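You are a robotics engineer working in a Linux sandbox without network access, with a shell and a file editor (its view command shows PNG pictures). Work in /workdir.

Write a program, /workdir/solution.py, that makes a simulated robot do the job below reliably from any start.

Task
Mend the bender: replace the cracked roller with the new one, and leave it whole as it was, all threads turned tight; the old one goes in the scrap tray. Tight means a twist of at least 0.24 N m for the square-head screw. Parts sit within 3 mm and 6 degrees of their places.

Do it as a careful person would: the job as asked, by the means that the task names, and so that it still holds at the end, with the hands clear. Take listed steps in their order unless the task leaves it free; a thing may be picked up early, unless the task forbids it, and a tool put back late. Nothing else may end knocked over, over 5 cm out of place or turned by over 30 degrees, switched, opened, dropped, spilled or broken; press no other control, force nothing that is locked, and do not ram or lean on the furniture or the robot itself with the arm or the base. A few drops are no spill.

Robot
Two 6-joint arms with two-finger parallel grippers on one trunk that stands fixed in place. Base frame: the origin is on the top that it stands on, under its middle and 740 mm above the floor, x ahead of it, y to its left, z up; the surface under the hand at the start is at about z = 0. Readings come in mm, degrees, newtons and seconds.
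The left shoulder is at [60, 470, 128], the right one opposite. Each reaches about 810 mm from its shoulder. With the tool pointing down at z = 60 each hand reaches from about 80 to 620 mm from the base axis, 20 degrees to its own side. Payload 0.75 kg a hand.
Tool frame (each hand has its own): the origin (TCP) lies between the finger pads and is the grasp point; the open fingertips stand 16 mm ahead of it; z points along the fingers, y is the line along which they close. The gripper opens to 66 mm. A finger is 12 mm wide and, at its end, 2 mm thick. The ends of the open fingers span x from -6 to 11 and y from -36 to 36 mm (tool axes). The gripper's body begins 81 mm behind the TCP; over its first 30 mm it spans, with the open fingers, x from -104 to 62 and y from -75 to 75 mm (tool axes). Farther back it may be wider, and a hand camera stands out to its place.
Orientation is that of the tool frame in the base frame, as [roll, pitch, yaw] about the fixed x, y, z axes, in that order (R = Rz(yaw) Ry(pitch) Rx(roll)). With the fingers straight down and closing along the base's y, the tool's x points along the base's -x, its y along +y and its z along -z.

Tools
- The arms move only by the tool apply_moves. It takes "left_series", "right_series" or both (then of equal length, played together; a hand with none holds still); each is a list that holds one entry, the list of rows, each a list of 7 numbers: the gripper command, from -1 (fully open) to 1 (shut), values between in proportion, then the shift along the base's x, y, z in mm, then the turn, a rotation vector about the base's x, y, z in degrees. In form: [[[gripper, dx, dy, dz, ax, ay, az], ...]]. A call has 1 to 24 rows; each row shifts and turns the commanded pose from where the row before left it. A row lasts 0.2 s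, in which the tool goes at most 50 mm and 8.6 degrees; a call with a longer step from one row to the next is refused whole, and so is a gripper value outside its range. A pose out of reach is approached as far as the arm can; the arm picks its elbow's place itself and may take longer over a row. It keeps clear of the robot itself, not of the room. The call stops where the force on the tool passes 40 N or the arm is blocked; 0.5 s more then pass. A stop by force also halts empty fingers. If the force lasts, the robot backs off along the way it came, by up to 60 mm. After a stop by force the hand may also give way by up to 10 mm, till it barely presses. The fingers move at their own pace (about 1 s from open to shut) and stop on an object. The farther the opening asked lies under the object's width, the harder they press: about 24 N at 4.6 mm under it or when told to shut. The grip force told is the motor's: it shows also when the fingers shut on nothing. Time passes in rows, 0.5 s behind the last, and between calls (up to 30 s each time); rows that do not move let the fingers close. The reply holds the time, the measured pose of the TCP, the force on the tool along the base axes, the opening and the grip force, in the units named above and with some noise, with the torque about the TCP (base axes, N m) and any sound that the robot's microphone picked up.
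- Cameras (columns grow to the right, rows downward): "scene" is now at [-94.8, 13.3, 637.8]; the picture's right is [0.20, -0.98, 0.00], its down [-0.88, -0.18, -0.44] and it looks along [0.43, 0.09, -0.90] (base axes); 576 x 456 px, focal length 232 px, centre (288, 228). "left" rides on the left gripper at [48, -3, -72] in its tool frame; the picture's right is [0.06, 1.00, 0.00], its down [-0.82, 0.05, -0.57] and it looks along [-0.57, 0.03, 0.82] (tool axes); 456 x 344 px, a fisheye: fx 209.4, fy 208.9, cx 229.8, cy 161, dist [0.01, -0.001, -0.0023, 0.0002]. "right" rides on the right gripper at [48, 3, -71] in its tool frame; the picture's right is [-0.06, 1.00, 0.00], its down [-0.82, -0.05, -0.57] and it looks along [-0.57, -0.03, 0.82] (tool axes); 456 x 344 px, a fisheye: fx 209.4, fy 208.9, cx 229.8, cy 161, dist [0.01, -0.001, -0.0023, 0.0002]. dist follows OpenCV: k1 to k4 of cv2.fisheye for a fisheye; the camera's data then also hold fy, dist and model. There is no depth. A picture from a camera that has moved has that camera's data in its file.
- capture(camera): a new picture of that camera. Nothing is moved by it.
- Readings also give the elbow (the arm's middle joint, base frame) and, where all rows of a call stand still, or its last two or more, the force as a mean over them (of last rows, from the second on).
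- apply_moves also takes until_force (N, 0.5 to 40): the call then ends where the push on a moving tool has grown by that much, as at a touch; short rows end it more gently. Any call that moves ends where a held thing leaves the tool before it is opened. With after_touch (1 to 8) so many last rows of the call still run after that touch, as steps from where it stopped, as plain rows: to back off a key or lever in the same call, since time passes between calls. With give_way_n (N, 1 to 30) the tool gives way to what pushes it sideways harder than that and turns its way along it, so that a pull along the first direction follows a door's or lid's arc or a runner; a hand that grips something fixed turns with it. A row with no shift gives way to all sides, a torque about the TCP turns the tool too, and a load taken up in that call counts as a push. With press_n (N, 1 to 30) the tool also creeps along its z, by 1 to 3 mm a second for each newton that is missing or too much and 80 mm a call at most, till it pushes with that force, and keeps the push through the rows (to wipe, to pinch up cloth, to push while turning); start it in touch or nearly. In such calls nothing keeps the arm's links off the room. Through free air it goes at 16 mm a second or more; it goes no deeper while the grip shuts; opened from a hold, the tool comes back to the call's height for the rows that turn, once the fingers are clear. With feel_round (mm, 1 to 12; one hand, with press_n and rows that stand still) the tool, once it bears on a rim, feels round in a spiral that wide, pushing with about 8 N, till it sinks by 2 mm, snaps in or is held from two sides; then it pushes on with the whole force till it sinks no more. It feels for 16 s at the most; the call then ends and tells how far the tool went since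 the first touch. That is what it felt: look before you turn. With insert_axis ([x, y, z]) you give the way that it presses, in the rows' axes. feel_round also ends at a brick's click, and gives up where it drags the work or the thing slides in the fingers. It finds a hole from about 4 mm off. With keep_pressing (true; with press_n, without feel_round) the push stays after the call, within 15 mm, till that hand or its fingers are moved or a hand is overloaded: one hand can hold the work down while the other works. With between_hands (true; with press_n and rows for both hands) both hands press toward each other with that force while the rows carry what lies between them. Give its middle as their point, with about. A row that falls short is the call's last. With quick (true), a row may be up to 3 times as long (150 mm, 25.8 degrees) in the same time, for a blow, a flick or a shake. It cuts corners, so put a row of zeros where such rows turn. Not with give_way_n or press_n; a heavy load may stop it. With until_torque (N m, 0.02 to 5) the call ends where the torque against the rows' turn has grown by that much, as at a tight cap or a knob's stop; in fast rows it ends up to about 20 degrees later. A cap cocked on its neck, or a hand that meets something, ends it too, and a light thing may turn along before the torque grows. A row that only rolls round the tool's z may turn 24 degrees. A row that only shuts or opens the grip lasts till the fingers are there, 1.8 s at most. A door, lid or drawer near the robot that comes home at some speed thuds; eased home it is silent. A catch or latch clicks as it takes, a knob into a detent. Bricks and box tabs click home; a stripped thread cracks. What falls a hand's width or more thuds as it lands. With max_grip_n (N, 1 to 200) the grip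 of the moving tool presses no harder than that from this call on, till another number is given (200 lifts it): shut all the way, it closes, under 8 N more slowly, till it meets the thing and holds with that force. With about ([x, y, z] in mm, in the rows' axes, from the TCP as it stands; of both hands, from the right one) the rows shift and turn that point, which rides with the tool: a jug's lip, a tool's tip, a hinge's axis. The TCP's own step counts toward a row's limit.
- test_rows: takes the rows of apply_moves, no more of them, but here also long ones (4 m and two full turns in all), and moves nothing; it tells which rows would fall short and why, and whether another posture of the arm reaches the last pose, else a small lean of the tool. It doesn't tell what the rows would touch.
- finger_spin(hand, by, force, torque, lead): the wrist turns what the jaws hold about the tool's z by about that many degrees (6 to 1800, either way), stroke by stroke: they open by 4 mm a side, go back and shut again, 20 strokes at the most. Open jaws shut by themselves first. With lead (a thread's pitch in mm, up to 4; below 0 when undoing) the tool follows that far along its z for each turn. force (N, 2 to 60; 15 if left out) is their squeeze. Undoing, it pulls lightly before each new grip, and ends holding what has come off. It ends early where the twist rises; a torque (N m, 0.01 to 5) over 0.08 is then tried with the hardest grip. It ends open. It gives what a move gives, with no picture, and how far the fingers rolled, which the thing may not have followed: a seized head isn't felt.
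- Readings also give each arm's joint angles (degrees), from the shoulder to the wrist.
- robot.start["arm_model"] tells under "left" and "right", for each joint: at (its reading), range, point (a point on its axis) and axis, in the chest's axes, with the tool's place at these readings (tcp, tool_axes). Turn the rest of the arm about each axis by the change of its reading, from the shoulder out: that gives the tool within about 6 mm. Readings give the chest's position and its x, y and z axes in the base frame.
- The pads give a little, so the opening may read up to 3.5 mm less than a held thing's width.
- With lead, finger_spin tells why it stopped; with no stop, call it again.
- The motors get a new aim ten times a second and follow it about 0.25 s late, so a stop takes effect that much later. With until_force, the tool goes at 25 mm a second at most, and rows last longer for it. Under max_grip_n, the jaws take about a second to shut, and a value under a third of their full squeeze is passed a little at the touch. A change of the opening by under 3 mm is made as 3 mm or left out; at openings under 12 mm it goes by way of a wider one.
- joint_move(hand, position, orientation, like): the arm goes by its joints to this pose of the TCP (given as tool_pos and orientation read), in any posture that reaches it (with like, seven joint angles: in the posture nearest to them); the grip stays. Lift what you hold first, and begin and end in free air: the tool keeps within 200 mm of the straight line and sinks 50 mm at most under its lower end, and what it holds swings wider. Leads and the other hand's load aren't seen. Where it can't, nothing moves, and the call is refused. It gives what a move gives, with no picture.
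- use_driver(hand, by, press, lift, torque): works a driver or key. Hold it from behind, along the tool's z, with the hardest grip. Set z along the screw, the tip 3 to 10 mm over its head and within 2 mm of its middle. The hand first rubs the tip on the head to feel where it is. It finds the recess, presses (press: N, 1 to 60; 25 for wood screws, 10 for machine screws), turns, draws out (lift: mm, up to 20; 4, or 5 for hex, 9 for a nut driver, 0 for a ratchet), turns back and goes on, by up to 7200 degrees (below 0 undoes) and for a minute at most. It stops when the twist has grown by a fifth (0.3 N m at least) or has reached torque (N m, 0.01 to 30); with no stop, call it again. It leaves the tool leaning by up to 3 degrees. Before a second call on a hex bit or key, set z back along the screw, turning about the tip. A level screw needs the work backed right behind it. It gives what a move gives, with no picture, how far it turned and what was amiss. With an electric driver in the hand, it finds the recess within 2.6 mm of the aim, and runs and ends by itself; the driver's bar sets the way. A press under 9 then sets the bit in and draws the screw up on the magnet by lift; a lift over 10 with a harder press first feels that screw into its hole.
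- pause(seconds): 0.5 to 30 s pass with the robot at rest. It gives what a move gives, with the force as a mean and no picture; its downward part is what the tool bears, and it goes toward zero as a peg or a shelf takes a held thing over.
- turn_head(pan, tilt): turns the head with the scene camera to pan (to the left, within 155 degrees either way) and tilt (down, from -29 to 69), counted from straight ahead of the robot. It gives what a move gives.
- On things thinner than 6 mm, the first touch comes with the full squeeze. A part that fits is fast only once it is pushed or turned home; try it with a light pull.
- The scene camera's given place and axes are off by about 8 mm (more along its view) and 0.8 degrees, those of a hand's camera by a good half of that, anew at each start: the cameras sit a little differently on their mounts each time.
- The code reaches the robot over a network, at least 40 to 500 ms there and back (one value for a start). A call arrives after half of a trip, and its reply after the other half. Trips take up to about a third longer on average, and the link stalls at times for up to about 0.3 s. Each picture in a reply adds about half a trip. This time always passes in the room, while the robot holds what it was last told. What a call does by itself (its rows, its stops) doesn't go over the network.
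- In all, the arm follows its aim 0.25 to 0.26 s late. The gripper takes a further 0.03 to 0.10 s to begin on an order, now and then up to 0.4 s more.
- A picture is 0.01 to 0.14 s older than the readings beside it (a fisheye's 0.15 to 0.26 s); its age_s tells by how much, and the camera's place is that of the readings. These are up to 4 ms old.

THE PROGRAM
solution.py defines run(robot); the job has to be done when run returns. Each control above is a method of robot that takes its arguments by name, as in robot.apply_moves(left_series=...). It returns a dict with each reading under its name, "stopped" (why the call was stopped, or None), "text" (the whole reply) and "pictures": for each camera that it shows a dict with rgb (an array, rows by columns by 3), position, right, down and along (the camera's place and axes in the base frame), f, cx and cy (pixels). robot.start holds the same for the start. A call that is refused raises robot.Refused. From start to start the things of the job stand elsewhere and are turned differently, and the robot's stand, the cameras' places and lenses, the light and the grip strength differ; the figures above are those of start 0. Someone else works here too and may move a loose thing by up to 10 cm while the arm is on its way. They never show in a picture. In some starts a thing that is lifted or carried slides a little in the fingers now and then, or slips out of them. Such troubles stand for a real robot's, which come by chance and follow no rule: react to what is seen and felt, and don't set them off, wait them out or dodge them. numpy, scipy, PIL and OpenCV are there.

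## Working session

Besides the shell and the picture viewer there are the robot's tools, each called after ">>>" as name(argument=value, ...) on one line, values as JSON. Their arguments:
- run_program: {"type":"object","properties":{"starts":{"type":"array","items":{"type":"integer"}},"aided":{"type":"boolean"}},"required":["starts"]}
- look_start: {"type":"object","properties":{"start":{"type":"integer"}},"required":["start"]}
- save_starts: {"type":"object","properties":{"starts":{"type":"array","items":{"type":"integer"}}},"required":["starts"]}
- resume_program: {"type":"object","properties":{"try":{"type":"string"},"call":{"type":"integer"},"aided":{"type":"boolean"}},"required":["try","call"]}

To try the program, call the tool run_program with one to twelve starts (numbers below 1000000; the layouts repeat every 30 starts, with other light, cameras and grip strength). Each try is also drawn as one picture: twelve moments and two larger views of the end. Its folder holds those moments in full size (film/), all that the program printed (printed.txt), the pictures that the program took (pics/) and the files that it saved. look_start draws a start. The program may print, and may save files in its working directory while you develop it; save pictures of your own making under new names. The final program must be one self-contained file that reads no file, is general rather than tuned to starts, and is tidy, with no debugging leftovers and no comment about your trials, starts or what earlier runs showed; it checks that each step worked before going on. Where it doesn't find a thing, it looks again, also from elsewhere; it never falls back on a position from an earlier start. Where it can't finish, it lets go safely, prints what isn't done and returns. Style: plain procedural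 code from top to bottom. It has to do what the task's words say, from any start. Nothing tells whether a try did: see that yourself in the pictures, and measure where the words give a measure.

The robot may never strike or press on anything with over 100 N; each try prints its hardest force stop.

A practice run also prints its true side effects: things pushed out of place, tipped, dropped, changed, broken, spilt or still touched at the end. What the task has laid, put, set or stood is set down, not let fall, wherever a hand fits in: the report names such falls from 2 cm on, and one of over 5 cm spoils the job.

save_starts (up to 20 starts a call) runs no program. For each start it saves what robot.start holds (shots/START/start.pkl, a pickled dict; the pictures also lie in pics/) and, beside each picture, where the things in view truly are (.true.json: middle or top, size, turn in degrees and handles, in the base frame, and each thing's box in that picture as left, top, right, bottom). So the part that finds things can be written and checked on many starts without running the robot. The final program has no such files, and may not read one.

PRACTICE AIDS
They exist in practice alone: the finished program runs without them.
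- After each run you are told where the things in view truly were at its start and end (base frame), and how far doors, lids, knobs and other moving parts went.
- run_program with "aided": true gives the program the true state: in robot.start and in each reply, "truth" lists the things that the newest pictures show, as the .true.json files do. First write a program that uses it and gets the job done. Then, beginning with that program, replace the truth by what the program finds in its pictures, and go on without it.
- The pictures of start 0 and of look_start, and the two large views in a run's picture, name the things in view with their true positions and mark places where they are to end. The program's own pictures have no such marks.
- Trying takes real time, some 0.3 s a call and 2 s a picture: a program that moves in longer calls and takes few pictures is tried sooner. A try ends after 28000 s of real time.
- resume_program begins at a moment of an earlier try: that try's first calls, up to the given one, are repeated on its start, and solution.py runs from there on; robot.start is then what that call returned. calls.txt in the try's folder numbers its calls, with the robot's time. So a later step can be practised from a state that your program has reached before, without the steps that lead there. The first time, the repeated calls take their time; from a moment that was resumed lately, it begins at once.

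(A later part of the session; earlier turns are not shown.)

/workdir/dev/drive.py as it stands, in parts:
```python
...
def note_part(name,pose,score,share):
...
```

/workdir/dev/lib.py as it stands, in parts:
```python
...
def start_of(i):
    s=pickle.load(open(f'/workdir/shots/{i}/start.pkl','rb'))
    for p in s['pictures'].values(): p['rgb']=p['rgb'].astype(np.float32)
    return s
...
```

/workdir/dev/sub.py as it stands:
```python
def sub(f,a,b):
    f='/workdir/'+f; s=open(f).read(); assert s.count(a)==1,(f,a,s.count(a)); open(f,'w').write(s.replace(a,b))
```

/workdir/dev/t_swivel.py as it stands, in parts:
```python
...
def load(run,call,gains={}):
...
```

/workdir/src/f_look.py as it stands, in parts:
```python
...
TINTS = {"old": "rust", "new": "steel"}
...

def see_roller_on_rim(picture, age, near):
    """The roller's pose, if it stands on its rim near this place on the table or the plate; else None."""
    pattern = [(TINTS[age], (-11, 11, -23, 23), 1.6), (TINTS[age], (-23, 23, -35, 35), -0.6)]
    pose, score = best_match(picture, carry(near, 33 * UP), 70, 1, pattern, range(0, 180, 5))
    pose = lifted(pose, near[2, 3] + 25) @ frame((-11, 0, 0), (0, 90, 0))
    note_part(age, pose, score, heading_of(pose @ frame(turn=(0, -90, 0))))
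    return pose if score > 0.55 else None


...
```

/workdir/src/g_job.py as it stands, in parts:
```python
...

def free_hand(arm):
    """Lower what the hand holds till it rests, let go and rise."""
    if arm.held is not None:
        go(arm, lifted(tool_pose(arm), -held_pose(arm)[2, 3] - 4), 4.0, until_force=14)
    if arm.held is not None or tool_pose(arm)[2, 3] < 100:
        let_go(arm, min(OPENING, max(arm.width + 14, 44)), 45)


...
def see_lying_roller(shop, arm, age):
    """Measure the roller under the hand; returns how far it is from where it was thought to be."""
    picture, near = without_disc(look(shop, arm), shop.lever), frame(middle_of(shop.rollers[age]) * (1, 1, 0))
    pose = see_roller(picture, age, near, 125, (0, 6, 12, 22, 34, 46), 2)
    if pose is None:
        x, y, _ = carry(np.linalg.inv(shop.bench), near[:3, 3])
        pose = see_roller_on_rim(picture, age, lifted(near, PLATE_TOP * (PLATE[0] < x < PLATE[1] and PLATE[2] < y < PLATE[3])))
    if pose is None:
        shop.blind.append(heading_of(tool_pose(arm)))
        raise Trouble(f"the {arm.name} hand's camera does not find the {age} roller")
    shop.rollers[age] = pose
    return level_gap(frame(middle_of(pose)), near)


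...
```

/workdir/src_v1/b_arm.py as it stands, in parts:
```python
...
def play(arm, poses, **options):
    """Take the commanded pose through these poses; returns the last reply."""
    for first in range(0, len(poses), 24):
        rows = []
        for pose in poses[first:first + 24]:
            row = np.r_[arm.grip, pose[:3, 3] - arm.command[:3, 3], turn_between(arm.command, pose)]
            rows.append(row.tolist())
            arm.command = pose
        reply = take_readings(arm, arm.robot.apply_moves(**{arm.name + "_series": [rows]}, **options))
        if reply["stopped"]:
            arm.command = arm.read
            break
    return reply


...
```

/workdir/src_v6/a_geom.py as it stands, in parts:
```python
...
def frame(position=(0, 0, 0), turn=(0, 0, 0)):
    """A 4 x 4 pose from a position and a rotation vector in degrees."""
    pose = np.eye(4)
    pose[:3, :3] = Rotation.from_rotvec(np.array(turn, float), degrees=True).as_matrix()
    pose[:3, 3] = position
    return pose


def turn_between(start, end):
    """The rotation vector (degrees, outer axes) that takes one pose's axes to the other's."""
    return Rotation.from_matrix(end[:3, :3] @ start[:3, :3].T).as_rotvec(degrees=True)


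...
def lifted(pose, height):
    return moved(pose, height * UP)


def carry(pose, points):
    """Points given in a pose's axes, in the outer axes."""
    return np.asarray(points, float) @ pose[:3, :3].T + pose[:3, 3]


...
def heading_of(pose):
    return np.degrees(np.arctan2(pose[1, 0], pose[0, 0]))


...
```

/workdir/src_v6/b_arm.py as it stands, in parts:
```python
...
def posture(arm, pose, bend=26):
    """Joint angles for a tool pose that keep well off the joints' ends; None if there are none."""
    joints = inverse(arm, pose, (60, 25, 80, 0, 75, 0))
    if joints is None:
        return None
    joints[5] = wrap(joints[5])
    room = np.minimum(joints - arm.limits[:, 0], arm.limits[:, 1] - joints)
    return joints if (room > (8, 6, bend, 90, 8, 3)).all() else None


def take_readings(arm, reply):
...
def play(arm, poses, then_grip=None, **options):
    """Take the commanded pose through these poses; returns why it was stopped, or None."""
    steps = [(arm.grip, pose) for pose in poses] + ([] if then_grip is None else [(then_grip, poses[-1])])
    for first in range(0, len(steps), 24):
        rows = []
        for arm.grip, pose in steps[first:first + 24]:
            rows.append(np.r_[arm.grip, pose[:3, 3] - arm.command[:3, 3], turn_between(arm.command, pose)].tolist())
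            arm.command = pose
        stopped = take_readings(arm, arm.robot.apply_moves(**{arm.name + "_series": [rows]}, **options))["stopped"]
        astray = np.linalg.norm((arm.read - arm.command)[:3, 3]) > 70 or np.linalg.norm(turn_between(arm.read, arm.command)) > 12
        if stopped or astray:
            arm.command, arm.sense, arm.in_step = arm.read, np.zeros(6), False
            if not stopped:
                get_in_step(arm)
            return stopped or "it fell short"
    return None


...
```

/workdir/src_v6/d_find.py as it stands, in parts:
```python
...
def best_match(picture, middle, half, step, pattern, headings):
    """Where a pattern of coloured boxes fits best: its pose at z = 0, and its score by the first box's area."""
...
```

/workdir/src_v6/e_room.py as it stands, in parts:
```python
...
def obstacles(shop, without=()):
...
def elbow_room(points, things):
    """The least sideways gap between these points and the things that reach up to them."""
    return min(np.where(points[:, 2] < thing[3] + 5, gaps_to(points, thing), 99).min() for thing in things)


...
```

```bash
cd /workdir; cat src/c_see.py src/d_find.py
```

```text
# ---------------------------------------------------------------- cameras

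TABLE_COLOUR = np.array([1.15, 1.0, 0.75], np.float32)      # the wood's red, green and blue in plain light


def camera_pose(picture):
    pose = frame(picture["position"])
    axes = np.column_stack([picture["right"], picture["down"], picture["along"]])
    pose[:3, :3] = Rotation.from_matrix(axes).as_matrix()
    return pose


def lens_stretch(picture, angle):
    return 1 + sum(k * angle ** (2 * n + 2) for n, k in enumerate(picture["dist"]))


def project(picture, points):
    """The pixels of points given in the camera's axes."""
    x, y, z = np.moveaxis(np.asarray(points, float), -1, 0)
    if picture.get("model") == "fisheye":
        radius = np.hypot(x, y) + 1e-9
        angle = np.arctan2(radius, z)
        scale = angle * lens_stretch(picture, angle) / radius
    else:
        scale = 1 / np.maximum(z, 1e-6)
    return np.stack([picture["cx"] + picture["f"] * scale * x,
                     picture["cy"] + picture.get("fy", picture["f"]) * scale * y], -1)


def pixels_of(picture, camera, points):
    return project(picture, carry(np.linalg.inv(camera), points))


def sample(image, pixels):
    """The image's values at these pixels; nan outside of it."""
    where = [pixels[..., 1], pixels[..., 0]]
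    if image.ndim == 2:
        return map_coordinates(image, where, order=1, cval=np.nan)
    return np.stack([sample(image[..., k], pixels) for k in range(image.shape[2])], -1)


def plan_view(picture, middle, half, step):
    """The picture as seen from above on the level plane through middle: the grid's points and their colours."""
    axis = step * np.arange(-(half // step), half // step + 1)
    grid = np.stack(np.meshgrid(axis, axis, 0.0, indexing="ij"), -1)[:, :, 0] + middle
    return grid, sample(picture["rgb"], pixels_of(picture, picture["camera"], grid))


def colour_gains(picture):
    """The factors on red, green and blue that take out a camera's cast, judged by the table top."""
    rgb = plan_view(picture, (260, picture["camera"][1, 3], 0), 200, 8)[1].reshape(-1, 3)
    rgb = rgb[(rgb.max(1) < 245) & (rgb.min(1) > 45)]
    return TABLE_COLOUR / np.median(rgb / rgb[:, 1:2], axis=0) if len(rgb) > 100 else np.ones(3, np.float32)


def take_picture(shop, camera):
    """A picture in true colours; each camera's first one gives its gains."""
    picture = dict(shop.robot.capture(camera=camera)["pictures"][camera])
    picture.update(rgb=np.asarray(picture["rgb"], np.float32), camera=camera_pose(picture))
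    gains = shop.gains.setdefault(camera, colour_gains(picture))
    return dict(picture, rgb=np.minimum(picture["rgb"] * gains, 255 * gains.min()))


def across(picture, pose, points, tangents, normals):
    """The pixels of edge points and, for each, the picture's direction across the edge."""
    pixels = project(picture, carry(pose, points))
    along = unit(project(picture, carry(pose, points + 0.1 * tangents)) - pixels)
    sideways = np.stack([along[:, 1], -along[:, 0]], -1)
    outside = project(picture, carry(pose, points + 0.1 * normals)) - pixels
    return pixels, sideways * np.where((outside * sideways).sum(1) < 0, -1, 1)[:, None]


def profiles(image, pixels, directions, reach):
    """The image along short lines, at quarter pixels; also the distances along them."""
    distances = np.arange(-reach - 3, reach + 3.01, 0.25)
    return distances, sample(image, pixels[:, None] + distances[:, None] * directions[:, None])


def peaks(distances, strength, weight=None):
    """For each line the distance and (weighted) height of its highest peak; 0 if it has none."""
    inner = np.nan_to_num(strength[:, 12:-12])
    before, middle, after = inner[:, :-2], inner[:, 1:-1], inner[:, 2:]
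    height = np.where((middle > before) & (middle >= after), middle, 0)
    height *= 1 if weight is None else weight[:, 13:-13]
    best, lines = height.argmax(1), np.arange(len(inner))
    low, top, high = before[lines, best], middle[lines, best], after[lines, best]
    between = np.clip(0.5 * (low - high) / np.minimum(low - 2 * top + high, -1e-9), -1, 1)
    return distances[13 + best] + 0.25 * between, height[lines, best]


def slope(lines):
    return 4 * gaussian_filter1d(lines, 3, axis=1, order=1, truncate=3)


def fit(misses, values, scale, spread):
    """Robust least squares of misses(values), in pixels; values are expected within spread of 0."""
    values, stiffness = np.array(values, float), 1 / np.square(spread)
    for _ in range(4):
        miss = misses(values)
        jacobian = np.column_stack([(misses(values + 1e-3 * step) - miss) / 1e-3 for step in np.eye(len(values))])
        weighted = jacobian.T / (scale ** 2 + miss ** 2)
        values -= np.linalg.solve(weighted @ jacobian + np.diag(stiffness), weighted @ miss + stiffness * values)
    return values, misses(values)


# ---------------------------------------------------------------- the hand camera's seat

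MOUNTS = {"left": frame((47.5, -2.8, -72.3), (-28.09, -26.44, 83.64)),
          "right": frame((47.5, 2.8, -71.3), (-26.89, -28.53, 90.22))}
FINGER_EDGES = [((19.9, 28.87, -45.65), (7.88, 2.74, 14.44), 0.15, 0.97, (0, 0, 1)),
                ((-5.41, 0.95, 6.67), (-30.3, 7.89, -61.78), 0.04, 0.9, (-1, 0, 0))]


def finger_outline(width):
    """Points on the fingers' outline in the tool's axes, with its tangents and outward normals."""
    points, tangents, normals = [], [], []
    for side in ([1, -1, 1], [1, 1, 1]):
        for start, end, first, last, normal in FINGER_EDGES:
            run = np.subtract(end, start)
            for part in np.linspace(first, last, 20):
                points.append((start + run * part + [0, width / 2, 0]) * side)
                tangents.append(unit(run * side))
                normals.append(np.add(normal, (1, 0, 0) if normal[2] else (0, -1, 0)) * side)
    return np.array(points), np.array(tangents), np.array(normals, float)


def seat_camera(name, views):
    """The hand camera's pose on its tool, from (picture, opening) pairs that show the bare fingers."""
    def tool_in_camera(values):
        return np.linalg.inv(moved(MOUNTS[name], values[:3], values[3:]))

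    values = np.zeros(6)
    for reach in (22, 14, 8, 4, 2, 2):
        found = []
        for picture, width in views:
            points, tangents, normals = finger_outline(width)
            pixels, directions = across(picture, tool_in_camera(values), points, tangents, normals)
            rgb = picture["rgb"]
            image = np.log(rgb.max(2) + 40) if reach > 3 else rgb.mean(2) / 100
            distances, lines = profiles(image, pixels, directions, reach)
            distance, height = peaks(distances, slope(lines))
            good = height > 0.05
            found.append((picture, points[good], (pixels + distance[:, None] * directions)[good], directions[good]))

        def misses(values):
            return np.concatenate([((project(picture, carry(tool_in_camera(values), points)) - pixels) * directions).sum(1)
                                   for picture, points, pixels, directions in found])

        values, miss = fit(misses, values, reach / 5, [4, 3, 5, 0.3, 0.3, 0.3])
    share = (np.abs(miss) < 0.5).sum() / (80 * len(views))
    return np.linalg.inv(tool_in_camera(values)) if share > 0.6 else None


# ---------------------------------------------------------------- the bender's plate as a landmark

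PLATE = (-64.8, 64.8, -180.0, 80.0)         # from the post: least and greatest x and y
PLATE_TOP = 12.0
LABEL = (-58.7, -42.1, -133.8, -47.6)
BOLTS = [(50.6, -166.7), (-50.6, -166.7), (50.6, 67.0), (-50.6, 25.6)]


def rectangle_edges(box, height, spacing):
    """Points round a level rectangle, and the outward normals there."""
    x0, x1, y0, y1 = box
    xs, ys = np.arange(x0 + 3, x1 - 2, spacing), np.arange(y0 + 3, y1 - 2, spacing)
    edges = [((x, y, height), (0, sign, 0)) for y, sign in ((y0, -1), (y1, 1)) for x in xs]
    edges += [((x, y, height), (sign, 0, 0)) for x, sign in ((x0, -1), (x1, 1)) for y in ys]
    return np.array(edges, float).transpose(1, 0, 2)


def plate_marks(eye):
    """What shows of the plate from this place: points, normals out of the blue, and which are thin lines."""
    rim, rim_normals = rectangle_edges(PLATE, PLATE_TOP, 6.0)
    rim[((eye - rim) * rim_normals).sum(1) > 0, 2] = 0.0
    label, label_normals = rectangle_edges(LABEL, PLATE_TOP, 5.0)
    points, normals = [rim, label], [rim_normals, -label_normals]
    around = outward(np.arange(0.0, 360, 45))
    for x, y in BOLTS:
        points.append(6 * around + (x, y, PLATE_TOP + 1))
        normals.append(-around)
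    edge_count = sum(map(len, points))
    for step in range(12):
        ray, side = outward(90.0 - 15 * step), outward(180.0 - 15 * step)
        radii = np.arange(48.5 if step % 3 else 42.5, 55, 3.0)
        points.append(radii[:, None] * ray + PLATE_TOP * UP)
        normals.append(np.tile(side, (len(radii), 1)))
    points, normals = np.vstack(points), np.vstack(normals)
    return points, normals, np.arange(len(points)) >= edge_count


def blueness(rgb):
    return (rgb[..., 2] - rgb[..., 0]) / (rgb[..., 2] + rgb[..., 0] + 20)


def fit_plate(picture, camera, reaches):
    """Refine a camera pose (plate axes) on the plate's marks; returns it and how many marks agree."""
    points, normals, thin = plate_marks(camera[:3, 3])
    tangents, values = np.cross(normals, UP), np.zeros(6)

    def plate_in_camera(values):
        return np.linalg.inv(camera @ frame((0, 0, 100)) @ frame(values[:3], values[3:]) @ frame((0, 0, -100)))

    for reach in reaches:
        pixels, directions = across(picture, plate_in_camera(values), points, tangents, normals)
        distances, lines = profiles(picture["rgb"], pixels, directions, reach)
        red, blue = lines[..., 0], blueness(lines) > 0.12
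        level = gaussian_filter1d(red, 8, axis=1, truncate=1.5) + 30
        edges = slope(red) * np.roll(blue, 10, 1)
        ridges = -4 * np.gradient(slope(red), axis=1) * np.roll(blue, 12, 1) * np.roll(blue, -12, 1)
        distance, height = peaks(distances, np.where(thin[:, None], ridges, edges) / level)
        good = height > 0.04
        if good.sum() < 20:
            return camera, 0
        seen = (pixels + distance[:, None] * directions)[good]

        def misses(values):
            return ((project(picture, carry(plate_in_camera(values), points[good])) - seen) * directions[good]).sum(1)

        values, miss = fit(misses, values, reach / 5, [10, 10, 10, 4, 4, 4])
    return np.linalg.inv(plate_in_camera(values)), int((np.abs(miss) < 0.6).sum())


def find_camera(picture, guess, search):
    """The camera's pose in the plate's axes, from a guess that is good to a few pixels or, with search, rough."""
    starts = [guess]
    if search:
        starts += [guess @ frame(turn=(a, b, c)) for a in (-6, 0, 6) for b in (-6, 0, 6) for c in (-4, 4)]
    camera = max((fit_plate(picture, start, (14, 8, 4) if search else (8, 4)) for start in starts), key=lambda f: f[1])[0]
    return fit_plate(picture, camera, (3, 2, 2))




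# ---------------------------------------------------------------- searching a picture

PLATE_PATTERN = [("blue", PLATE, 2), ("blue", (-90, 90, -205, 105), -1), ("red", (-30, 30, -230, -150), 2),
                 ("yellow", (-35, 35, -35, 35), 2)]
TRAY_PATTERN = [("red", (-75, 75, -60, 60), 2), ("red", (-100, 100, -85, 85), -1), ("wood", (-75, 75, -60, 60), -1)]
RUST_PATTERN = [("rust", (-21, 21, -21, 21), 1.5), ("rust", (-36, 36, -36, 36), -0.5)]
DISC_PATTERN = [("yellow", (-19, 19, -19, 19), 1)]
KEY_PATTERN = [("yellow", (-43, 43, -15, 15), 1.5), ("yellow", (-58, 58, -30, 30), -0.5)]
LEVER_PATTERN = [("red", (-10, 10, -210, -136), 2), ("red", (-24, 24, -230, -115), -1), ("steel", (-10, 10, -134, -20), 0.2),
                 ("wood", (-10, 10, -210, 20), -0.3), ("blue", (-10, 10, -210, 20), -0.3), ("yellow", (-16, 16, -14, 26), 0.6)]
SCENE_PATTERNS = {"bench": (PLATE_PATTERN, 12, range(0, 360, 3), 0.5), "tray": (TRAY_PATTERN, 22, range(0, 180, 5), 0.45),
                  "key": (KEY_PATTERN, 108, range(0, 180, 15), 0.42), "old": (RUST_PATTERN, 24, [0], 0.35),
                  "lever": (LEVER_PATTERN, 44, range(0, 360, 3), 0.7)}


def ramp(values, low, high):
    return np.clip((values - low) / (high - low), 0, 1)


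def tints(rgb):
    """How much each pixel looks like each of the materials, from 0 to 1."""
    logs = np.log(rgb + 10)
    warm, sunny = logs[..., 0] - logs[..., 1], logs[..., 1] - logs[..., 2]
    red, yellow = ramp(warm - sunny, 0.3, 0.55), ramp(sunny - warm, 0.25, 0.45)
    shares = {"red": red, "yellow": yellow, "blue": ramp(-warm - sunny, 0.15, 0.3),
              "steel": ramp(np.abs(warm + sunny), 0.28, 0.12), "rust": ramp(warm, 0.3, 0.45) * (1 - red) * (1 - yellow),
              "wood": ramp(warm + sunny, 0.15, 0.3) * ramp(warm, 0.4, 0.3) * (1 - yellow)}
    return {name: np.nan_to_num(share).astype(np.float32) for name, share in shares.items()}


def shifted(image, offset):
    """The image's values so many cells farther on."""
    return cv2.warpAffine(image, np.float32([[1, 0, -offset[1]], [0, 1, -offset[0]]]), image.shape[::-1])


def best_match(picture, middle, half, step, pattern, headings):
    """Where a pattern of coloured boxes fits best: its pose at z = 0, and its score by the first box's area."""
    shares = tints(plan_view(picture, middle, half, step)[1])
    centre, options = half // step, []
    for heading in headings:
        turn, score = cv2.getRotationMatrix2D((centre, centre), -heading, 1.0), 0.0
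        for tint, (x0, x1, y0, y1), weight in pattern:
            size = (int((y1 - y0) / step) | 1, int((x1 - x0) / step) | 1)
            means = cv2.blur(cv2.warpAffine(shares[tint], turn, shares[tint].shape), size)
            score += weight * (x1 - x0) * (y1 - y0) * shifted(means, np.array([x0 + x1, y0 + y1]) / 2 / step)
        place = step * (np.array(np.unravel_index(score.argmax(), score.shape)) - centre)
        options.append((frame((*middle[:2], 0), (0, 0, heading)) @ frame((*place, 0)), score.max()))
    pose, score = max(options, key=lambda option: option[1])
    return pose, score / np.diff(pattern[0][1])[[0, 2]].prod()


def best_ring(picture, middle, half, step, tint):
    """Where a roller's face of this tint fits best on the level plane through middle, and its score."""
    grid, rgb = plan_view(picture, middle, half, step)
    share, (along_x, along_y) = tints(rgb)[tint], np.gradient(np.log(rgb + 20), axis=(0, 1))
    rays, edges, face = outward(np.arange(0.0, 360, 15)), 0.0, 0.0
    for ray in rays:
        edge = np.nan_to_num(ramp(np.linalg.norm(along_x * ray[0] + along_y * ray[1], axis=-1), 0, 0.16)).astype(np.float32)
        edges += sum(weight * shifted(edge, radius * ray / step) for radius, weight in ((25, 0.6), (11, 0.4), (18, -0.7)))
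        face += shifted(share, 18 * ray / step)
    score = edges * face / len(rays) ** 2
    return grid.reshape(-1, 3)[score.argmax()], score.max()


# ---------------------------------------------------------------- fitting a part's outline

FINGER_SHAPE = [(-35.7, 8.8, -55.1), (-5.4, 0.9, 6.7), (0, 0, 16), (9, 0, 16), (19.9, 28.9, -45.6)]


def blank_fingers(picture, mount, width):
    """Blank out what the fingers hide and what lies outside the lens's circle."""
    hidden = np.zeros(picture["rgb"].shape[:2], np.uint8)
    for side in (-1, 1):
        outline = np.array(FINGER_SHAPE) + (0, width / 2, 0)
        corners = pixels_of(picture, mount, outline * (1, side, 1))
        border = [(corners[-1, 0] + side * 300, corners[-1, 1] - 40), (corners[0, 0] + side * 300, 500), (corners[0, 0], 500)]
        cv2.fillPoly(hidden, [np.vstack([corners, border]).round().astype(np.int32)], 1)
    rows, columns = np.indices(hidden.shape)
    hidden[np.hypot(columns - hidden.shape[1] / 2, rows - hidden.shape[0] / 2) > 222] = 1
    return np.where(hidden[..., None], np.nan, picture["rgb"])


def circle_edges(radius, height, angles, middle=(0, 0)):
    """Points on a level circle and their outward normals; a radius below 0 makes it a hole."""
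    normals = outward(np.array(angles, float))
    return radius * normals + (*middle, height), normals


def without_disc(picture, lever):
    """The picture with the disc blanked out, for in a glare it looks like the new roller."""
    rim = pixels_of(picture, picture["camera"], carry(lever, circle_edges(19, 54, range(0, 360, 30))[0]))
    hidden = cv2.fillPoly(np.zeros(picture["rgb"].shape[:2], np.uint8), [rim.round().astype(np.int32)], 1)
    return dict(picture, rgb=np.where(hidden[..., None], np.nan, picture["rgb"]))


def drop_to_foot(points, normals, eye, foot):
    """Turn a top's rim into the outline of the upright body: where the side shows, its foot is the edge."""
    points[((eye - points) * normals).sum(1) > 0, 2] = foot
    return points, normals


def roller_outline(tint):
    return lambda eye: [(*circle_edges(25, 21.3, range(0, 360, 6)), tint), (*circle_edges(-11.3, 21.7, range(0, 360, 12)), tint)]


def disc_edges(eye, middle):
    points, normals = drop_to_foot(*circle_edges(19, 53.2, range(0, 360, 5), middle), eye, 46.8)
    clear = (unit(eye - points) * normals).sum(1) < 0.35        # the near side mirrors the dark lever
    return points[clear], normals[clear], "yellow"


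def lever_outline(disc):
    """The lever's edges, with those of the disc that lies on its eye at this offset (or None)."""
    def sides(ys, height):
        return np.array([[(10.8 * side, y, height), (side, 0, 0)] for side in (-1, 1) for y in ys], float).transpose(1, 0, 2)

    def edges(eye):
        collar = np.array([[(x, -133.8, 40 + np.sqrt(110 - x * x)), (0, 1, 0)] for x in range(-8, 9)]).transpose(1, 0, 2)
        parts = [(*sides(range(-131, -26, 3), 44.8), "steel"), (*sides(range(-198, -138, 5), 40), "red"), (*collar, "red")]
        return parts if disc is None else parts + [disc_edges(eye, disc)]
    return edges


def find_edges(picture, pose, outline, reach):
    """The outline's points that show an edge nearby, those edges' pixels and directions, and how many points are in view."""
    in_camera = np.linalg.inv(picture["camera"]) @ pose
    parts = outline(np.linalg.inv(in_camera)[:3, 3])
    points, normals = (np.vstack([part[k] for part in parts]) for k in (0, 1))
    materials = np.concatenate([[part[2]] * len(part[0]) for part in parts])
    pixels, directions = across(picture, in_camera, points, np.cross(normals, UP), normals)
    distances, lines = profiles(picture["rgb"], pixels, directions, reach)
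    share = sum(shares * (materials == name)[:, None] for name, shares in tints(lines).items())
    level = gaussian_filter1d(np.nan_to_num(lines.mean(-1), nan=100), 6, axis=1) + 30
    strength = np.linalg.norm(slope(lines), axis=-1) / level
    distance, height = peaks(distances, strength, np.roll(share, 8, 1) * (1 - 0.6 * np.roll(share, -8, 1)))
    good, in_view = height > 0.04, np.isfinite(strength[:, len(distances) // 2])
    return points[good], (pixels + distance[:, None] * directions)[good], directions[good], in_view.sum()


def fit_outline(pictures, guess, outline, pivot, spread):
    """Refine a part's pose on its edges; returns it and the share of the edges in view that agree.

    The spread tells how far it may shift and turn about the pivot, in its own axes."""
    def pose_for(values):
        return guess @ frame(pivot + values[:3], values[3:]) @ frame(np.negative(pivot))

    def misses(values):
        pose = pose_for(values)
        return np.concatenate([((pixels_of(picture, picture["camera"], carry(pose, points)) - pixels) * directions).sum(1)
                               for picture, (points, pixels, directions, _) in zip(pictures, found)])

    values = np.zeros(6)
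    for reach in (10, 7, 5, 3, 2, 2):
        found = [find_edges(picture, pose_for(values), outline, reach) for picture in pictures]
        values, miss = fit(misses, values, max(reach / 4, 0.6), spread)
    return pose_for(values), (np.abs(miss) < 0.9).sum() / max(30, sum(edges[3] for edges in found))
```

```bash
cd /workdir; ls runs | tail -8; ls runs/052* | head -30; grep -l "out of reach" runs/052*/calls.txt runs/052*/*/calls.txt 2>/dev/null; grep -h "out of reach" runs/052*/*.txt | head -5; cat dev/hooks.py; cat dev/lib.py; cat dev/build.py; cat dev/brief.sh dev/lg.sh
```

```text
051_start260
051_start276
052_start261
052_start262
052_start263
052_start264
052_start265
052_start266
runs/052_start261:
calls.txt
film
film.png
log.txt
meta.pkl
pics
printed.txt
settle.txt
snap_0.pkl
snap_1.pkl
snap_2.pkl
snap_3.pkl
snap_4.pkl
solution.py

runs/052_start262:
calls.txt
film
film.png
log.txt
meta.pkl
pics
printed.txt
settle.txt
snap_0.pkl
snap_1.pkl
snap_2.pkl
snap_3.pkl
snap_4.pkl
#223 342s TEXT left hand out of reach, approached as far as the arm can: row 11 (row 11: the arm can't take that pose from this posture; short by 16.0 mm and 4.0 degrees)
#226 345s TEXT left hand out of reach, approached as far as the arm can: row 4 (row 4: the arm can't take that pose from this posture; short by 3.0 mm and 1.0 degrees)
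#232 374s TEXT left hand out of reach, approached as far as the arm can: row 5 (row 5: the arm can't take that pose from this posture; short by 4.0 mm and 1.0 degrees)
#277 468s TEXT left hand out of reach, approached as far as the arm can: row 4 (row 4: the arm can't take that pose from this posture; short by 4.0 mm and 0.0 degrees)
# dev logging: wraps the robot, keeps truth and per-picture data
import inspect
TRUTH={}; META=[]; CALLS=[0]; NOW=[0]
def note(*a):
    o=[]
    for x in a:
        if isinstance(x,SimpleNamespace):
            T=tool_pose(x); o.append(f"[{x.name} {T[:3,3].round(1)} z{(T[:2,2]*57.3).round(1)} h{heading_of(T):.0f} F{x.force.round(0)} M{x.torque[2]:.2f} w{x.width}]")
        elif isinstance(x,dict): o.append(f"{x.get('centre')} yaw {x.get('yaw')} tilt {x.get('tilt')}")
        elif isinstance(x,np.ndarray): o.append(str(x.round(1)))
        else: o.append(str(x))
    print(f'#{CALLS[0]} {NOW[0]:.0f}s',*o,file=LOG,flush=True)
LOG=open('log.txt','a')
class Spy:
    def __init__(s,r): s.r=r; s.start=r.start; s.Refused=r.Refused
    def __getattr__(s,n):
        f=getattr(s.r,n)
        def g(**k):
            out=f(**k); CALLS[0]+=1; NOW[0]=out.get('time_s',NOW[0])
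            for t in out.get('truth',[]) or []: TRUTH[t['name']]=t
            if n=='capture':
                META.append(dict(call=CALLS[0],name=k['camera'],pic={a:(np.array(b,np.uint8) if a=='rgb' else b) for a,b in out['pictures'][k['camera']].items()},truth={t['name']:t for t in out.get('truth',[]) or []},stack=[x.function for x in inspect.stack()[1:8]]))
            if out.get('stopped'): note('STOP',n,out['stopped'])
            for l in out.get('text','').split('\n'):
                if any(w in l.lower() for w in ('sound','heard','short','reach')): note('TEXT',l[:200])
            return out
        return g
def dump():
    pickle.dump(META,open('meta.pkl','wb'))
def snapshot(shop,tag):
    d=dict(vars(shop)); d.pop('robot'); d['giver']=None; d['arms']=[{k:v for k,v in vars(a).items() if k!='robot'} for a in shop.arms]
    pickle.dump((d,CALLS[0],dict(TRUTH)),open(f'snap_{tag}.pkl','wb')); note('SNAP',tag)
def revive(robot,path):
    d,CALLS[0],t=pickle.load(open(path,'rb')); TRUTH.update(t)
    d['arms']=[SimpleNamespace(robot=robot,**a) for a in d['arms']]
    d.setdefault('gains',{}); d.setdefault('giver',None); d.setdefault('backdrop',None); d.setdefault('blind',[]); return SimpleNamespace(robot=robot,**d)
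import glob as _g
for _f in sorted(_g.glob('/workdir/src/[a-y]_*.py')): exec(compile(open(_f).read(),_f,'exec'))
import pickle, json, time, os, sys
from PIL import Image
np.set_printoptions(linewidth=200,suppress=True,precision=2)
def start_of(i):
    s=pickle.load(open(f'/workdir/shots/{i}/start.pkl','rb'))
    for p in s['pictures'].values(): p['rgb']=p['rgb'].astype(np.float32)
    return s
def truth_of(i): return {t['name']:t for t in json.load(open(f'/workdir/shots/{i}/pics/000_scene.true.json'))['things']}
def loadpic(path):
    p=json.load(open(path.replace('.png','.json'))); p['rgb']=np.array(Image.open(path).convert('RGB')).astype(np.float32); return p
def tilt_of(pose): return np.degrees(np.arccos(min(1.0, abs(pose[2, 2]))))
import glob,re
txt=[]
for f in sorted(glob.glob('/workdir/src/[a-y]_*.py')):
    s=open(f).read()
    s=''.join(l for l in s.splitlines(True) if not re.match(r'\s*note(_\w+)?\(',l))
    txt.append(s.strip('\n'))
s='\n\n\n'.join(txt)+'\n'
s=s.replace('    count = 0\n','')
s=re.sub(r'\n{4,}','\n\n\n',s)
open('/workdir/dev/final.py','w').write(s)
print(len(s.splitlines()),'lines; longest',max(map(len,s.splitlines())))
#!/bin/bash
# usage: brief.sh runprefix -> one line a try
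for d in /workdir/runs/$1_*; do f=$d/log.txt
echo "$(basename $d) lev $(grep -c 'lever match' $f) mouth $(grep -c mouth $f) down $(grep -c 'down \[' $f) flats $(grep -c flats $f) in $(grep -c ' in [0-9]' $f) | $(grep SNAP $f | awk '{printf "%s ",$2}')"
grep "TROUBLE\|NOT DONE\|STOP\|DROP" $f | grep -v "torque grew" | sed 's/stopped in row/row/; s/; the commanded.*//' | cut -c1-190 | sed 's/^/     /'
done
#!/bin/bash
# usage: lg.sh run  -> compact log
grep -v " spot \| undo \|lever match\|seat True" /workdir/runs/$1/log.txt | sed 's/stopped in row/row/; s/; the commanded.*//' | cut -c1-${2:-150}
```

```bash
cd /workdir; cat dev/t_rim.py; python3 - <<'E'
exec(open('dev/sub.py').read())
sub('src/b_arm.py','''    """Joint angles for a tool pose that keep well off the joints' ends; None if there are none."""''','''    """Joint angles for a tool pose that keep well off the joints' ends and a straight wrist; None if there are none."""''')
sub('src/b_arm.py','''(room > (8, 6, bend, 90, 8, 3)).all() else None''','''(room > (8, 6, bend, 90, 8, 3)).all() and joints[4] > 20 else None''')
sub('src/b_arm.py','''        stopped = take_readings(arm, arm.robot.apply_moves(**{arm.name + "_series": [rows]}, **options))["stopped"]
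        astray = np.linalg.norm((arm.read - arm.command)[:3, 3]) > 70 or np.linalg.norm(turn_between(arm.read, arm.command)) > 12
        if stopped or astray:
''','''        reply = take_readings(arm, arm.robot.apply_moves(**{arm.name + "_series": [rows]}, **options))
        astray = np.linalg.norm((arm.read - arm.command)[:3, 3]) > 70 or np.linalg.norm(turn_between(arm.read, arm.command)) > 12
        stopped = reply["stopped"]
        if stopped or astray or "out of reach" in reply["text"]:
''')
sub('src/g_job.py','''                    free_hand(arm)
    return False
''','''                    free_hand(arm)
                arm.in_step = False
    return False
''')
E
python3 - <<'E'
exec(open('/workdir/dev/lib.py').read())
s=start_of(1000); print(s['arm_model']['left']['range'])
E
```

```text
exec(open('/workdir/dev/t_swivel.py').read().split("for run,call,rel")[0])
import glob
D=[]
for d in sorted(glob.glob('/workdir/runs/05[2-9]_*'))+['/workdir/runs/051_start258']:
    if not os.path.exists(d+'/meta.pkl'): continue
    M=pickle.load(open(d+'/meta.pkl','rb')); G={}; n=0
    for m in M:
        def pic(m):
            p=dict(m['pic']); p['rgb']=p['rgb'].astype(np.float32); p['camera']=camera_pose(p); return p
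        if m['name'] not in G: G[m['name']]=colour_gains(pic(m))
        if 'see_lying_roller' not in m['stack']: continue
        for age,nm in (('new','new roller'),('old','cracked roller')):
            t=m['truth'].get(nm)
            if t and 80<t['tilt']<100 and level_gap(m['tool'],frame(t['centre']))<40 and n<6:
                g=G[m['name']]; p=pic(m); p['rgb']=np.minimum(p['rgb']*g,255*g.min())
                p['rgb']=blank_fingers(p,np.linalg.inv(m['tool'])@m['camera'],m['width']); p['camera']=m['camera']
                L=M[0]['truth'].get('cracked roller') or [x for x in M if 'cracked roller' in x['truth']][0]['truth']['cracked roller']
                c=np.array(t['centre'])-np.array(L['centre'])*[1,1,0]+m['bench'][:3,3]
                D.append((os.path.basename(d),m['call'],age,p,c,m['tool'])); n+=1
pickle.dump(D,open('/tmp/rim.pkl','wb')); print(len(D))
[[-175.0, 175.0], [-104.0, 70.0], [0.0, 0.0], [2.0, 178.0], [-175.0, 175.0], [-105.0, 126.0], [-175.0, 175.0]]
```

```bash
cd /workdir; cat > /tmp/t1.py <<'E'
exec(open('/workdir/dev/lib.py').read())
D=pickle.load(open('/tmp/rim.pkl','rb'))
for d,call,age,p,c,tool in D:
    out=[]
    for half,h in ((70,33),(44,36),(54,36),(60,38)):
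        near=frame(c*[1,1,0])+0; near[:2,3]+= (6,-5)
        near[2,3]=12*(c[2]>31)
        pattern = [(TINTS[age], (-11, 11, -23, 23), 1.6), (TINTS[age], (-23, 23, -35, 35), -0.6)]
        pose, score = best_match(p, carry(near, h * UP), half, 1, pattern, range(0, 180, 5))
        out.append(f"{(pose[:2,3]-c[:2]).round(0)} {heading_of(pose):4.0f} {score:.2f}")
    print(d,call,age,c.round(0),f"{tool[2,3]:.0f}",' | '.join(out))
E
python3 /tmp/t1.py
```

```text
052_start261 213 new [157. 180.  25.] 138 [-3. -1.]   85 0.64 | [ 3. -1.]   85 0.63 | [ 3. -1.]   85 0.63 | [ 3. -1.]   85 0.63
052_start261 217 new [157. 180.  25.] 82 [ 2. -2.]   80 0.68 | [ 2. -2.]   80 0.68 | [ 2. -2.]   80 0.68 | [ 4. -2.]   80 0.68
052_start262 210 new [ 390. -106.   25.] 137 [-4.  8.]  175 0.61 | [-3.  7.]  175 0.60 | [-3.  7.]  175 0.60 | [-2.  7.]  175 0.58
052_start262 215 new [ 390. -106.   25.] 149 [-3.  8.]  175 0.64 | [-2.  8.]  175 0.63 | [-2.  8.]  175 0.63 | [-2.  8.]  175 0.62
052_start262 218 new [ 390. -106.   25.] 79 [-7.  8.]  175 0.62 | [-6.  8.]  175 0.61 | [-6.  8.]  175 0.61 | [-5.  8.]  175 0.60
052_start263 213 new [ 250. -181.   25.] 137 [-2. 13.]  130 0.65 | [-2. 12.]  130 0.64 | [-2. 12.]  130 0.64 | [-0. 12.]  130 0.63
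052_start263 218 new [ 250. -181.   25.] 146 [-1. 11.]  130 0.69 | [-0. 12.]  130 0.68 | [-0. 12.]  130 0.68 | [ 0. 11.]  130 0.67
052_start263 222 new [ 250. -181.   25.] 78 [-4. 14.]  130 0.64 | [-2. 14.]  130 0.63 | [-2. 14.]  130 0.63 | [-2. 13.]  130 0.62
052_start264 210 new [319. 202.  25.] 137 [-1. -0.]   75 0.74 | [-2.  1.]   75 0.73 | [-2.  1.]   75 0.73 | [-3.  1.]   75 0.73
052_start264 215 new [319. 202.  25.] 153 [ 2. -2.]   80 0.58 | [ 3. -1.]   80 0.57 | [ 3. -1.]   80 0.57 | [ 3. -1.]   80 0.57
052_start264 219 new [319. 202.  25.] 78 [-0. -5.]   80 0.59 | [ 1. -5.]   75 0.59 | [ 1. -5.]   75 0.59 | [ 1. -4.]   75 0.58
052_start265 206 new [206. -19.  25.] 136 [2. 1.]  120 0.71 | [1. 0.]  120 0.70 | [1. 0.]  120 0.70 | [1. 0.]  120 0.69
052_start265 211 new [206. -19.  25.] 147 [-13. -51.]   15 0.54 | [48. 12.]   10 0.68 | [-14. -52.]  170 0.51 | [-13. -64.]  175 0.51
052_start265 256 new [206. -19.  25.] 137 [3. 0.]  120 0.71 | [ 2. -0.]  120 0.70 | [ 2. -0.]  120 0.70 | [1. 0.]  120 0.69
052_start265 262 new [206. -19.  25.] 149 [0. 5.]  115 0.79 | [0. 5.]  115 0.78 | [0. 5.]  115 0.78 | [0. 5.]  115 0.77
052_start265 266 new [206. -19.  25.] 82 [-2.  8.]  115 0.79 | [-2.  7.]  115 0.77 | [-2.  7.]  115 0.77 | [-1.  6.]  115 0.76
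052_start266 219 new [150.  85.  25.] 138 [5. 2.]  145 0.57 | [5. 2.]  145 0.56 | [ 61. -16.]    5 0.58 | [ 66. -30.]   45 0.59
052_start266 231 new [150.  85.  25.] 161 [4. 1.]  145 0.74 | [4. 0.]  145 0.73 | [4. 0.]  145 0.73 | [3. 1.]  145 0.72
052_start266 236 new [150.  85.  25.] 142 [-2. -7.]  150 0.62 | [-3. -7.]  150 0.62 | [ 60. -18.]    0 0.62 | [-3. -7.]  150 0.62
052_start266 241 new [150.  85.  25.] 146 [1. 1.]  145 0.67 | [1. 1.]  145 0.66 | [1. 1.]  145 0.66 | [1. 1.]  145 0.66
052_start266 244 new [150.  85.  25.] 76 [ 55. -18.]   15 0.56 | [-33. -28.]   15 0.56 | [ 59. -18.]  175 0.56 | [ 62. -27.]   60 0.58
052_start266 292 new [150.  85.  25.] 135 [-2. -7.]  150 0.59 | [-4. -7.]  145 0.59 | [ 60. -18.]    0 0.60 | [-4. -7.]  145 0.59
051_start258 141 old [370. 232.  25.] 136 [ 1. -2.]  110 0.92 | [ 1. -1.]  110 0.92 | [ 1. -1.]  110 0.92 | [ 1. -1.]  110 0.90
051_start258 153 old [370. 232.  25.] 135 [-2. -1.]  110 0.75 | [-2. -0.]  110 0.75 | [-2. -0.]  110 0.75 | [-2. -0.]  110 0.75
051_start258 167 old [370. 232.  25.] 136 [-0.  0.]  110 0.90 | [ 1. -0.]  110 0.90 | [ 1. -0.]  110 0.90 | [ 1. -0.]  110 0.89
051_start258 180 old [370. 232.  25.] 137 [ 1. -2.]  110 0.92 | [ 1. -1.]  110 0.92 | [ 1. -1.]  110 0.92 | [ 2. -1.]  110 0.91
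051_start258 193 old [370. 232.  25.] 133 [-1. -2.]  110 0.76 | [-2. -1.]  110 0.76 | [-2. -1.]  110 0.76 | [-2. -0.]  110 0.76
051_start258 207 old [370. 232.  25.] 135 [-0.  0.]  110 0.89 | [ 1. -0.]  110 0.89 | [ 1. -0.]  110 0.89 | [ 1. -0.]  110 0.89
```

```bash
cd /workdir; python3 - <<'E'
exec(open('dev/sub.py').read())
sub('src/f_look.py','''def see_roller_on_rim(picture, age, near):
    """The roller's pose, if it stands on its rim near this place on the table or the plate; else None."""
    pattern = [(TINTS[age], (-11, 11, -23, 23), 1.6), (TINTS[age], (-23, 23, -35, 35), -0.6)]
    pose, score = best_match(picture, carry(near, 33 * UP), 70, 1, pattern, range(0, 180, 5))
    pose = lifted(pose, near[2, 3] + 25) @ frame((-11, 0, 0), (0, 90, 0))
    note_part(age, pose, score, heading_of(pose @ frame(turn=(0, -90, 0))))
    return pose if score > 0.55 else None
''','''def see_roller_on_rim(shop, picture, age, near):
    """The roller's pose, if it stands on its rim near this place, on the table or the plate; else None."""
    x, y, _ = carry(np.linalg.inv(shop.bench), near[:3, 3])
    floor = PLATE_TOP if PLATE[0] < x < PLATE[1] and PLATE[2] < y < PLATE[3] else 0.0
    pattern = [(TINTS[age], (-11, 11, -23, 23), 1.6), (TINTS[age], (-23, 23, -35, 35), -0.6)]
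    middle, score = best_match(picture, carry(near, (floor + 36) * UP), 48, 1, pattern, range(0, 180, 5))
    middle = lifted(middle, floor + 25)
    stands_free = elbow_room(middle[None, :3, 3], obstacles(shop, without=[age])) > 5
    note_part(age, middle @ frame((-11, 0, 0), (0, 90, 0)), score, heading_of(middle))
    return middle @ frame((-11, 0, 0), (0, 90, 0)) if score > 0.53 and stands_free else None
''')
sub('src/g_job.py','''        x, y, _ = carry(np.linalg.inv(shop.bench), near[:3, 3])
        pose = see_roller_on_rim(picture, age, lifted(near, PLATE_TOP * (PLATE[0] < x < PLATE[1] and PLATE[2] < y < PLATE[3])))
''','''        pose = see_roller_on_rim(shop, picture, age, near)
''')
E
cat solution.py
```

```text
exec(open('/workdir/dev/drive.py').read())
def run(robot):
    stand_up(robot,'new')
    drive(robot,until=5)
```

>>> run_program(starts=[261,263,265,266,267,268], aided=true)

```text
start 261: the program ran to its end; ended at 1417 s after 1051 calls; force stops 0; side effects: none; picture: runs/053_start261/film.png
truly, at the start (base frame, mm): new roller middle [286.0, -247.0, 11.0], turned 102.0 degrees; bending lever middle [305.0, -50.0, 32.0], turned -90.0 degrees; cover disc middle [305.0, 45.0, 51.0], turned -90.0 degrees; square-head screw middle [305.0, 45.0, 55.0], turned -90.0 degrees; cracked roller middle [305.0, 45.0, 23.0], turned -90.0 degrees; bender scrap top [254.0, 267.0, 4.0], turned -128.0 degrees; box key middle [403.0, -253.0, 63.0], turned -115.0 degrees; key stand middle [403.0, -253.0, 14.0], turned -115.0 degrees; scrap tray middle [254.0, 267.0, 18.0], turned -128.0 degrees; leaflet middle [567.0, 72.0, 133.0], turned -103.0 degrees
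truly, at the end (base frame, mm): new roller middle [158.0, 179.0, 25.0], turned 15.0 degrees; bending lever middle [328.0, -54.0, 32.0], turned -119.0 degrees; cover disc middle [375.0, 30.0, 49.0], turned -119.0 degrees; cracked roller middle [261.0, 267.0, 15.0], turned -96.0 degrees; bender scrap top [254.0, 267.0, 4.0], turned -128.0 degrees; scrap tray middle [254.0, 267.0, 18.0], turned -128.0 degrees; box key middle [403.0, -253.0, 63.0], turned -115.0 degrees; key stand middle [403.0, -253.0, 14.0], turned -115.0 degrees
Setback: injected.
Setback: no grip is found on the new roller.
Setback: no grip is found on the new roller.
Setback: no grip is found on the new roller.
Setback: no grip is found on the new roller.
Setback: no grip is found on the new roller.
Setback: no grip is found on the new roller.
Setback: the right hand met something on its way.
Setback: no grip is found on the new roller.
Setback: no grip is found on the new roller.
Setback: no grip is found on the new roller.
Setback: no grip is found on the new roller.
NOT DONE fit the new roller

start 263: the program ran to its end; ended at 909 s after 605 calls; force stops 0; side effects: none; picture: runs/053_start263/film.png
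truly, at the start (base frame, mm): new roller middle [159.0, -275.0, 11.0], turned 111.0 degrees; bending lever middle [255.0, 0.0, 32.0], turned -90.0 degrees; cover disc middle [255.0, 95.0, 51.0], turned -90.0 degrees; square-head screw middle [255.0, 95.0, 55.0], turned -90.0 degrees; cracked roller middle [255.0, 95.0, 23.0], turned -90.0 degrees; bender scrap top [278.0, 319.0, 4.0], turned -112.0 degrees; box key middle [331.0, -208.0, 63.0], turned -77.0 degrees; key stand middle [331.0, -208.0, 14.0], turned -77.0 degrees; scrap tray middle [278.0, 319.0, 18.0], turned -112.0 degrees; leaflet middle [539.0, 83.0, 133.0], turned -99.0 degrees
truly, at the end (base frame, mm): new roller middle [255.0, 95.0, 23.0], turned -136.0 degrees; bending lever middle [280.0, -1.0, 32.0], turned -118.0 degrees; cover disc middle [325.0, 83.0, 49.0], turned -117.0 degrees; square-head screw middle [324.0, 83.0, 53.0], turned -27.0 degrees; cracked roller middle [286.0, 316.0, 15.0], turned -84.0 degrees; bender scrap top [278.0, 319.0, 4.0], turned -112.0 degrees; scrap tray middle [278.0, 319.0, 18.0], turned -112.0 degrees; box key middle [331.0, -204.0, 63.0], turned -77.0 degrees; key stand middle [331.0, -205.0, 14.0], turned -78.0 degrees
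Setback: injected.
Setback: no grip is found on the new roller.
Setback: no grip is found on the new roller.
Setback: no grip is found on the new roller.
Setback: no grip is found on the new roller.
Setback: no grip is found on the new roller.

start 265: the program ran to its end; ended at 540 s after 326 calls; force stops 0; side effects: none; picture: runs/053_start265/film.png
truly, at the start (base frame, mm): new roller middle [177.0, -175.0, 11.0], turned 18.0 degrees; bending lever middle [305.0, 0.0, 32.0], turned -90.0 degrees; cover disc middle [305.0, 95.0, 51.0], turned -90.0 degrees; square-head screw middle [305.0, 95.0, 55.0], turned -90.0 degrees; cracked roller middle [305.0, 95.0, 23.0], turned -90.0 degrees; bender scrap top [305.0, 287.0, 4.0], turned -98.0 degrees; box key middle [385.0, -221.0, 63.0], turned -61.0 degrees; leaflet middle [536.0, 140.0, 133.0], turned -100.0 degrees; scrap tray middle [305.0, 287.0, 18.0], turned -98.0 degrees; key stand middle [385.0, -221.0, 14.0], turned -61.0 degrees
truly, at the end (base frame, mm): new roller middle [305.0, 95.0, 23.0], turned -165.0 degrees; bending lever middle [328.0, -1.0, 32.0], turned -118.0 degrees; cover disc middle [373.0, 82.0, 49.0], turned -117.0 degrees; square-head screw middle [373.0, 82.0, 53.0], turned -27.0 degrees; cracked roller middle [311.0, 277.0, 15.0], turned -99.0 degrees; bender scrap top [305.0, 287.0, 4.0], turned -98.0 degrees; scrap tray middle [305.0, 287.0, 18.0], turned -98.0 degrees; box key middle [385.0, -221.0, 63.0], turned -61.0 degrees; key stand middle [385.0, -221.0, 14.0], turned -61.0 degrees; leaflet middle [536.0, 140.0, 133.0], turned -100.0 degrees
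Setback: injected.
Setback: the left hand's camera does not find the new roller.

start 266: the program ran to its end; ended at 521 s after 364 calls; force stops 0; side effects: none; picture: runs/053_start266/film.png
truly, at the start (base frame, mm): new roller middle [126.0, -69.0, 11.0], turned -8.0 degrees; bending lever middle [255.0, -100.0, 32.0], turned -90.0 degrees; cover disc middle [255.0, -5.0, 51.0], turned -90.0 degrees; square-head screw middle [255.0, -5.0, 55.0], turned -90.0 degrees; cracked roller middle [255.0, -5.0, 23.0], turned -90.0 degrees; bender scrap top [317.0, 256.0, 4.0], turned -60.0 degrees; scrap tray middle [317.0, 256.0, 18.0], turned -60.0 degrees; box key middle [419.0, -251.0, 63.0], turned -112.0 degrees; key stand middle [419.0, -251.0, 14.0], turned -112.0 degrees; leaflet middle [598.0, -128.0, 133.0], turned -95.0 degrees
truly, at the end (base frame, mm): new roller middle [255.0, -5.0, 23.0], turned 134.0 degrees; bending lever middle [277.0, -103.0, 32.0], turned -119.0 degrees; cover disc middle [324.0, -19.0, 49.0], turned -118.0 degrees; square-head screw middle [323.0, -19.0, 53.0], turned -28.0 degrees; cracked roller middle [329.0, 271.0, 15.0], turned 165.0 degrees; bender scrap top [317.0, 256.0, 4.0], turned -60.0 degrees; box key middle [419.0, -251.0, 63.0], turned -112.0 degrees; scrap tray middle [317.0, 256.0, 18.0], turned -60.0 degrees; key stand middle [419.0, -251.0, 14.0], turned -112.0 degrees
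Setback: injected.
Setback: the left hand's camera does not find the new roller.

start 267: the program ran to its end; ended at 479 s after 282 calls; force stops 0; side effects: none; picture: runs/053_start267/film.png
truly, at the start (base frame, mm): new roller middle [219.0, -313.0, 11.0], turned -19.0 degrees; bending lever middle [255.0, 0.0, 32.0], turned -90.0 degrees; cover disc middle [255.0, 95.0, 51.0], turned -90.0 degrees; square-head screw middle [255.0, 95.0, 55.0], turned -90.0 degrees; cracked roller middle [255.0, 95.0, 23.0], turned -90.0 degrees; bender scrap top [352.0, 352.0, 4.0], turned -128.0 degrees; box key middle [360.0, -127.0, 63.0], turned -57.0 degrees; key stand middle [360.0, -127.0, 14.0], turned -57.0 degrees; scrap tray middle [352.0, 352.0, 18.0], turned -128.0 degrees; leaflet middle [572.0, -38.0, 133.0], turned -97.0 degrees
truly, at the end (base frame, mm): new roller middle [255.0, 95.0, 23.0], turned 76.0 degrees; bending lever middle [277.0, -3.0, 32.0], turned -119.0 degrees; cover disc middle [324.0, 80.0, 49.0], turned -118.0 degrees; square-head screw middle [323.0, 80.0, 53.0], turned -28.0 degrees; cracked roller middle [357.0, 351.0, 15.0], turned -115.0 degrees; bender scrap top [352.0, 352.0, 4.0], turned -128.0 degrees; scrap tray middle [352.0, 352.0, 18.0], turned -128.0 degrees; box key middle [360.0, -127.0, 63.0], turned -57.0 degrees; key stand middle [360.0, -127.0, 14.0], turned -57.0 degrees
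Setback: injected.

start 268: the program ran to its end; ended at 655 s after 414 calls; force stops 0; side effects: none; picture: runs/053_start268/film.png
truly, at the start (base frame, mm): new roller middle [116.0, -195.0, 11.0], turned -16.0 degrees; bending lever middle [205.0, -50.0, 32.0], turned -90.0 degrees; cover disc middle [205.0, 45.0, 51.0], turned -90.0 degrees; square-head screw middle [205.0, 45.0, 55.0], turned -90.0 degrees; cracked roller middle [205.0, 45.0, 23.0], turned -90.0 degrees; bender scrap top [299.0, 229.0, 4.0], turned -97.0 degrees; scrap tray middle [299.0, 229.0, 18.0], turned -97.0 degrees; box key middle [227.0, -298.0, 63.0], turned -74.0 degrees; leaflet middle [552.0, 6.0, 133.0], turned -91.0 degrees; key stand middle [227.0, -298.0, 14.0], turned -74.0 degrees
truly, at the end (base frame, mm): new roller middle [205.0, 45.0, 23.0], turned -83.0 degrees; bending lever middle [229.0, -52.0, 32.0], turned -119.0 degrees; cover disc middle [275.0, 33.0, 49.0], turned -119.0 degrees; square-head screw middle [275.0, 32.0, 53.0], turned -28.0 degrees; cracked roller middle [304.0, 218.0, 15.0], turned 145.0 degrees; bender scrap top [299.0, 229.0, 4.0], turned -97.0 degrees; box key middle [227.0, -298.0, 63.0], turned -74.0 degrees; key stand middle [227.0, -298.0, 14.0], turned -74.0 degrees; scrap tray middle [299.0, 229.0, 18.0], turned -97.0 degrees
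Setback: injected.
Setback: the right hand's camera does not find the new roller.
Setback: the right hand's camera does not find the new roller.
Setback: the right hand's camera does not find the new roller.
```

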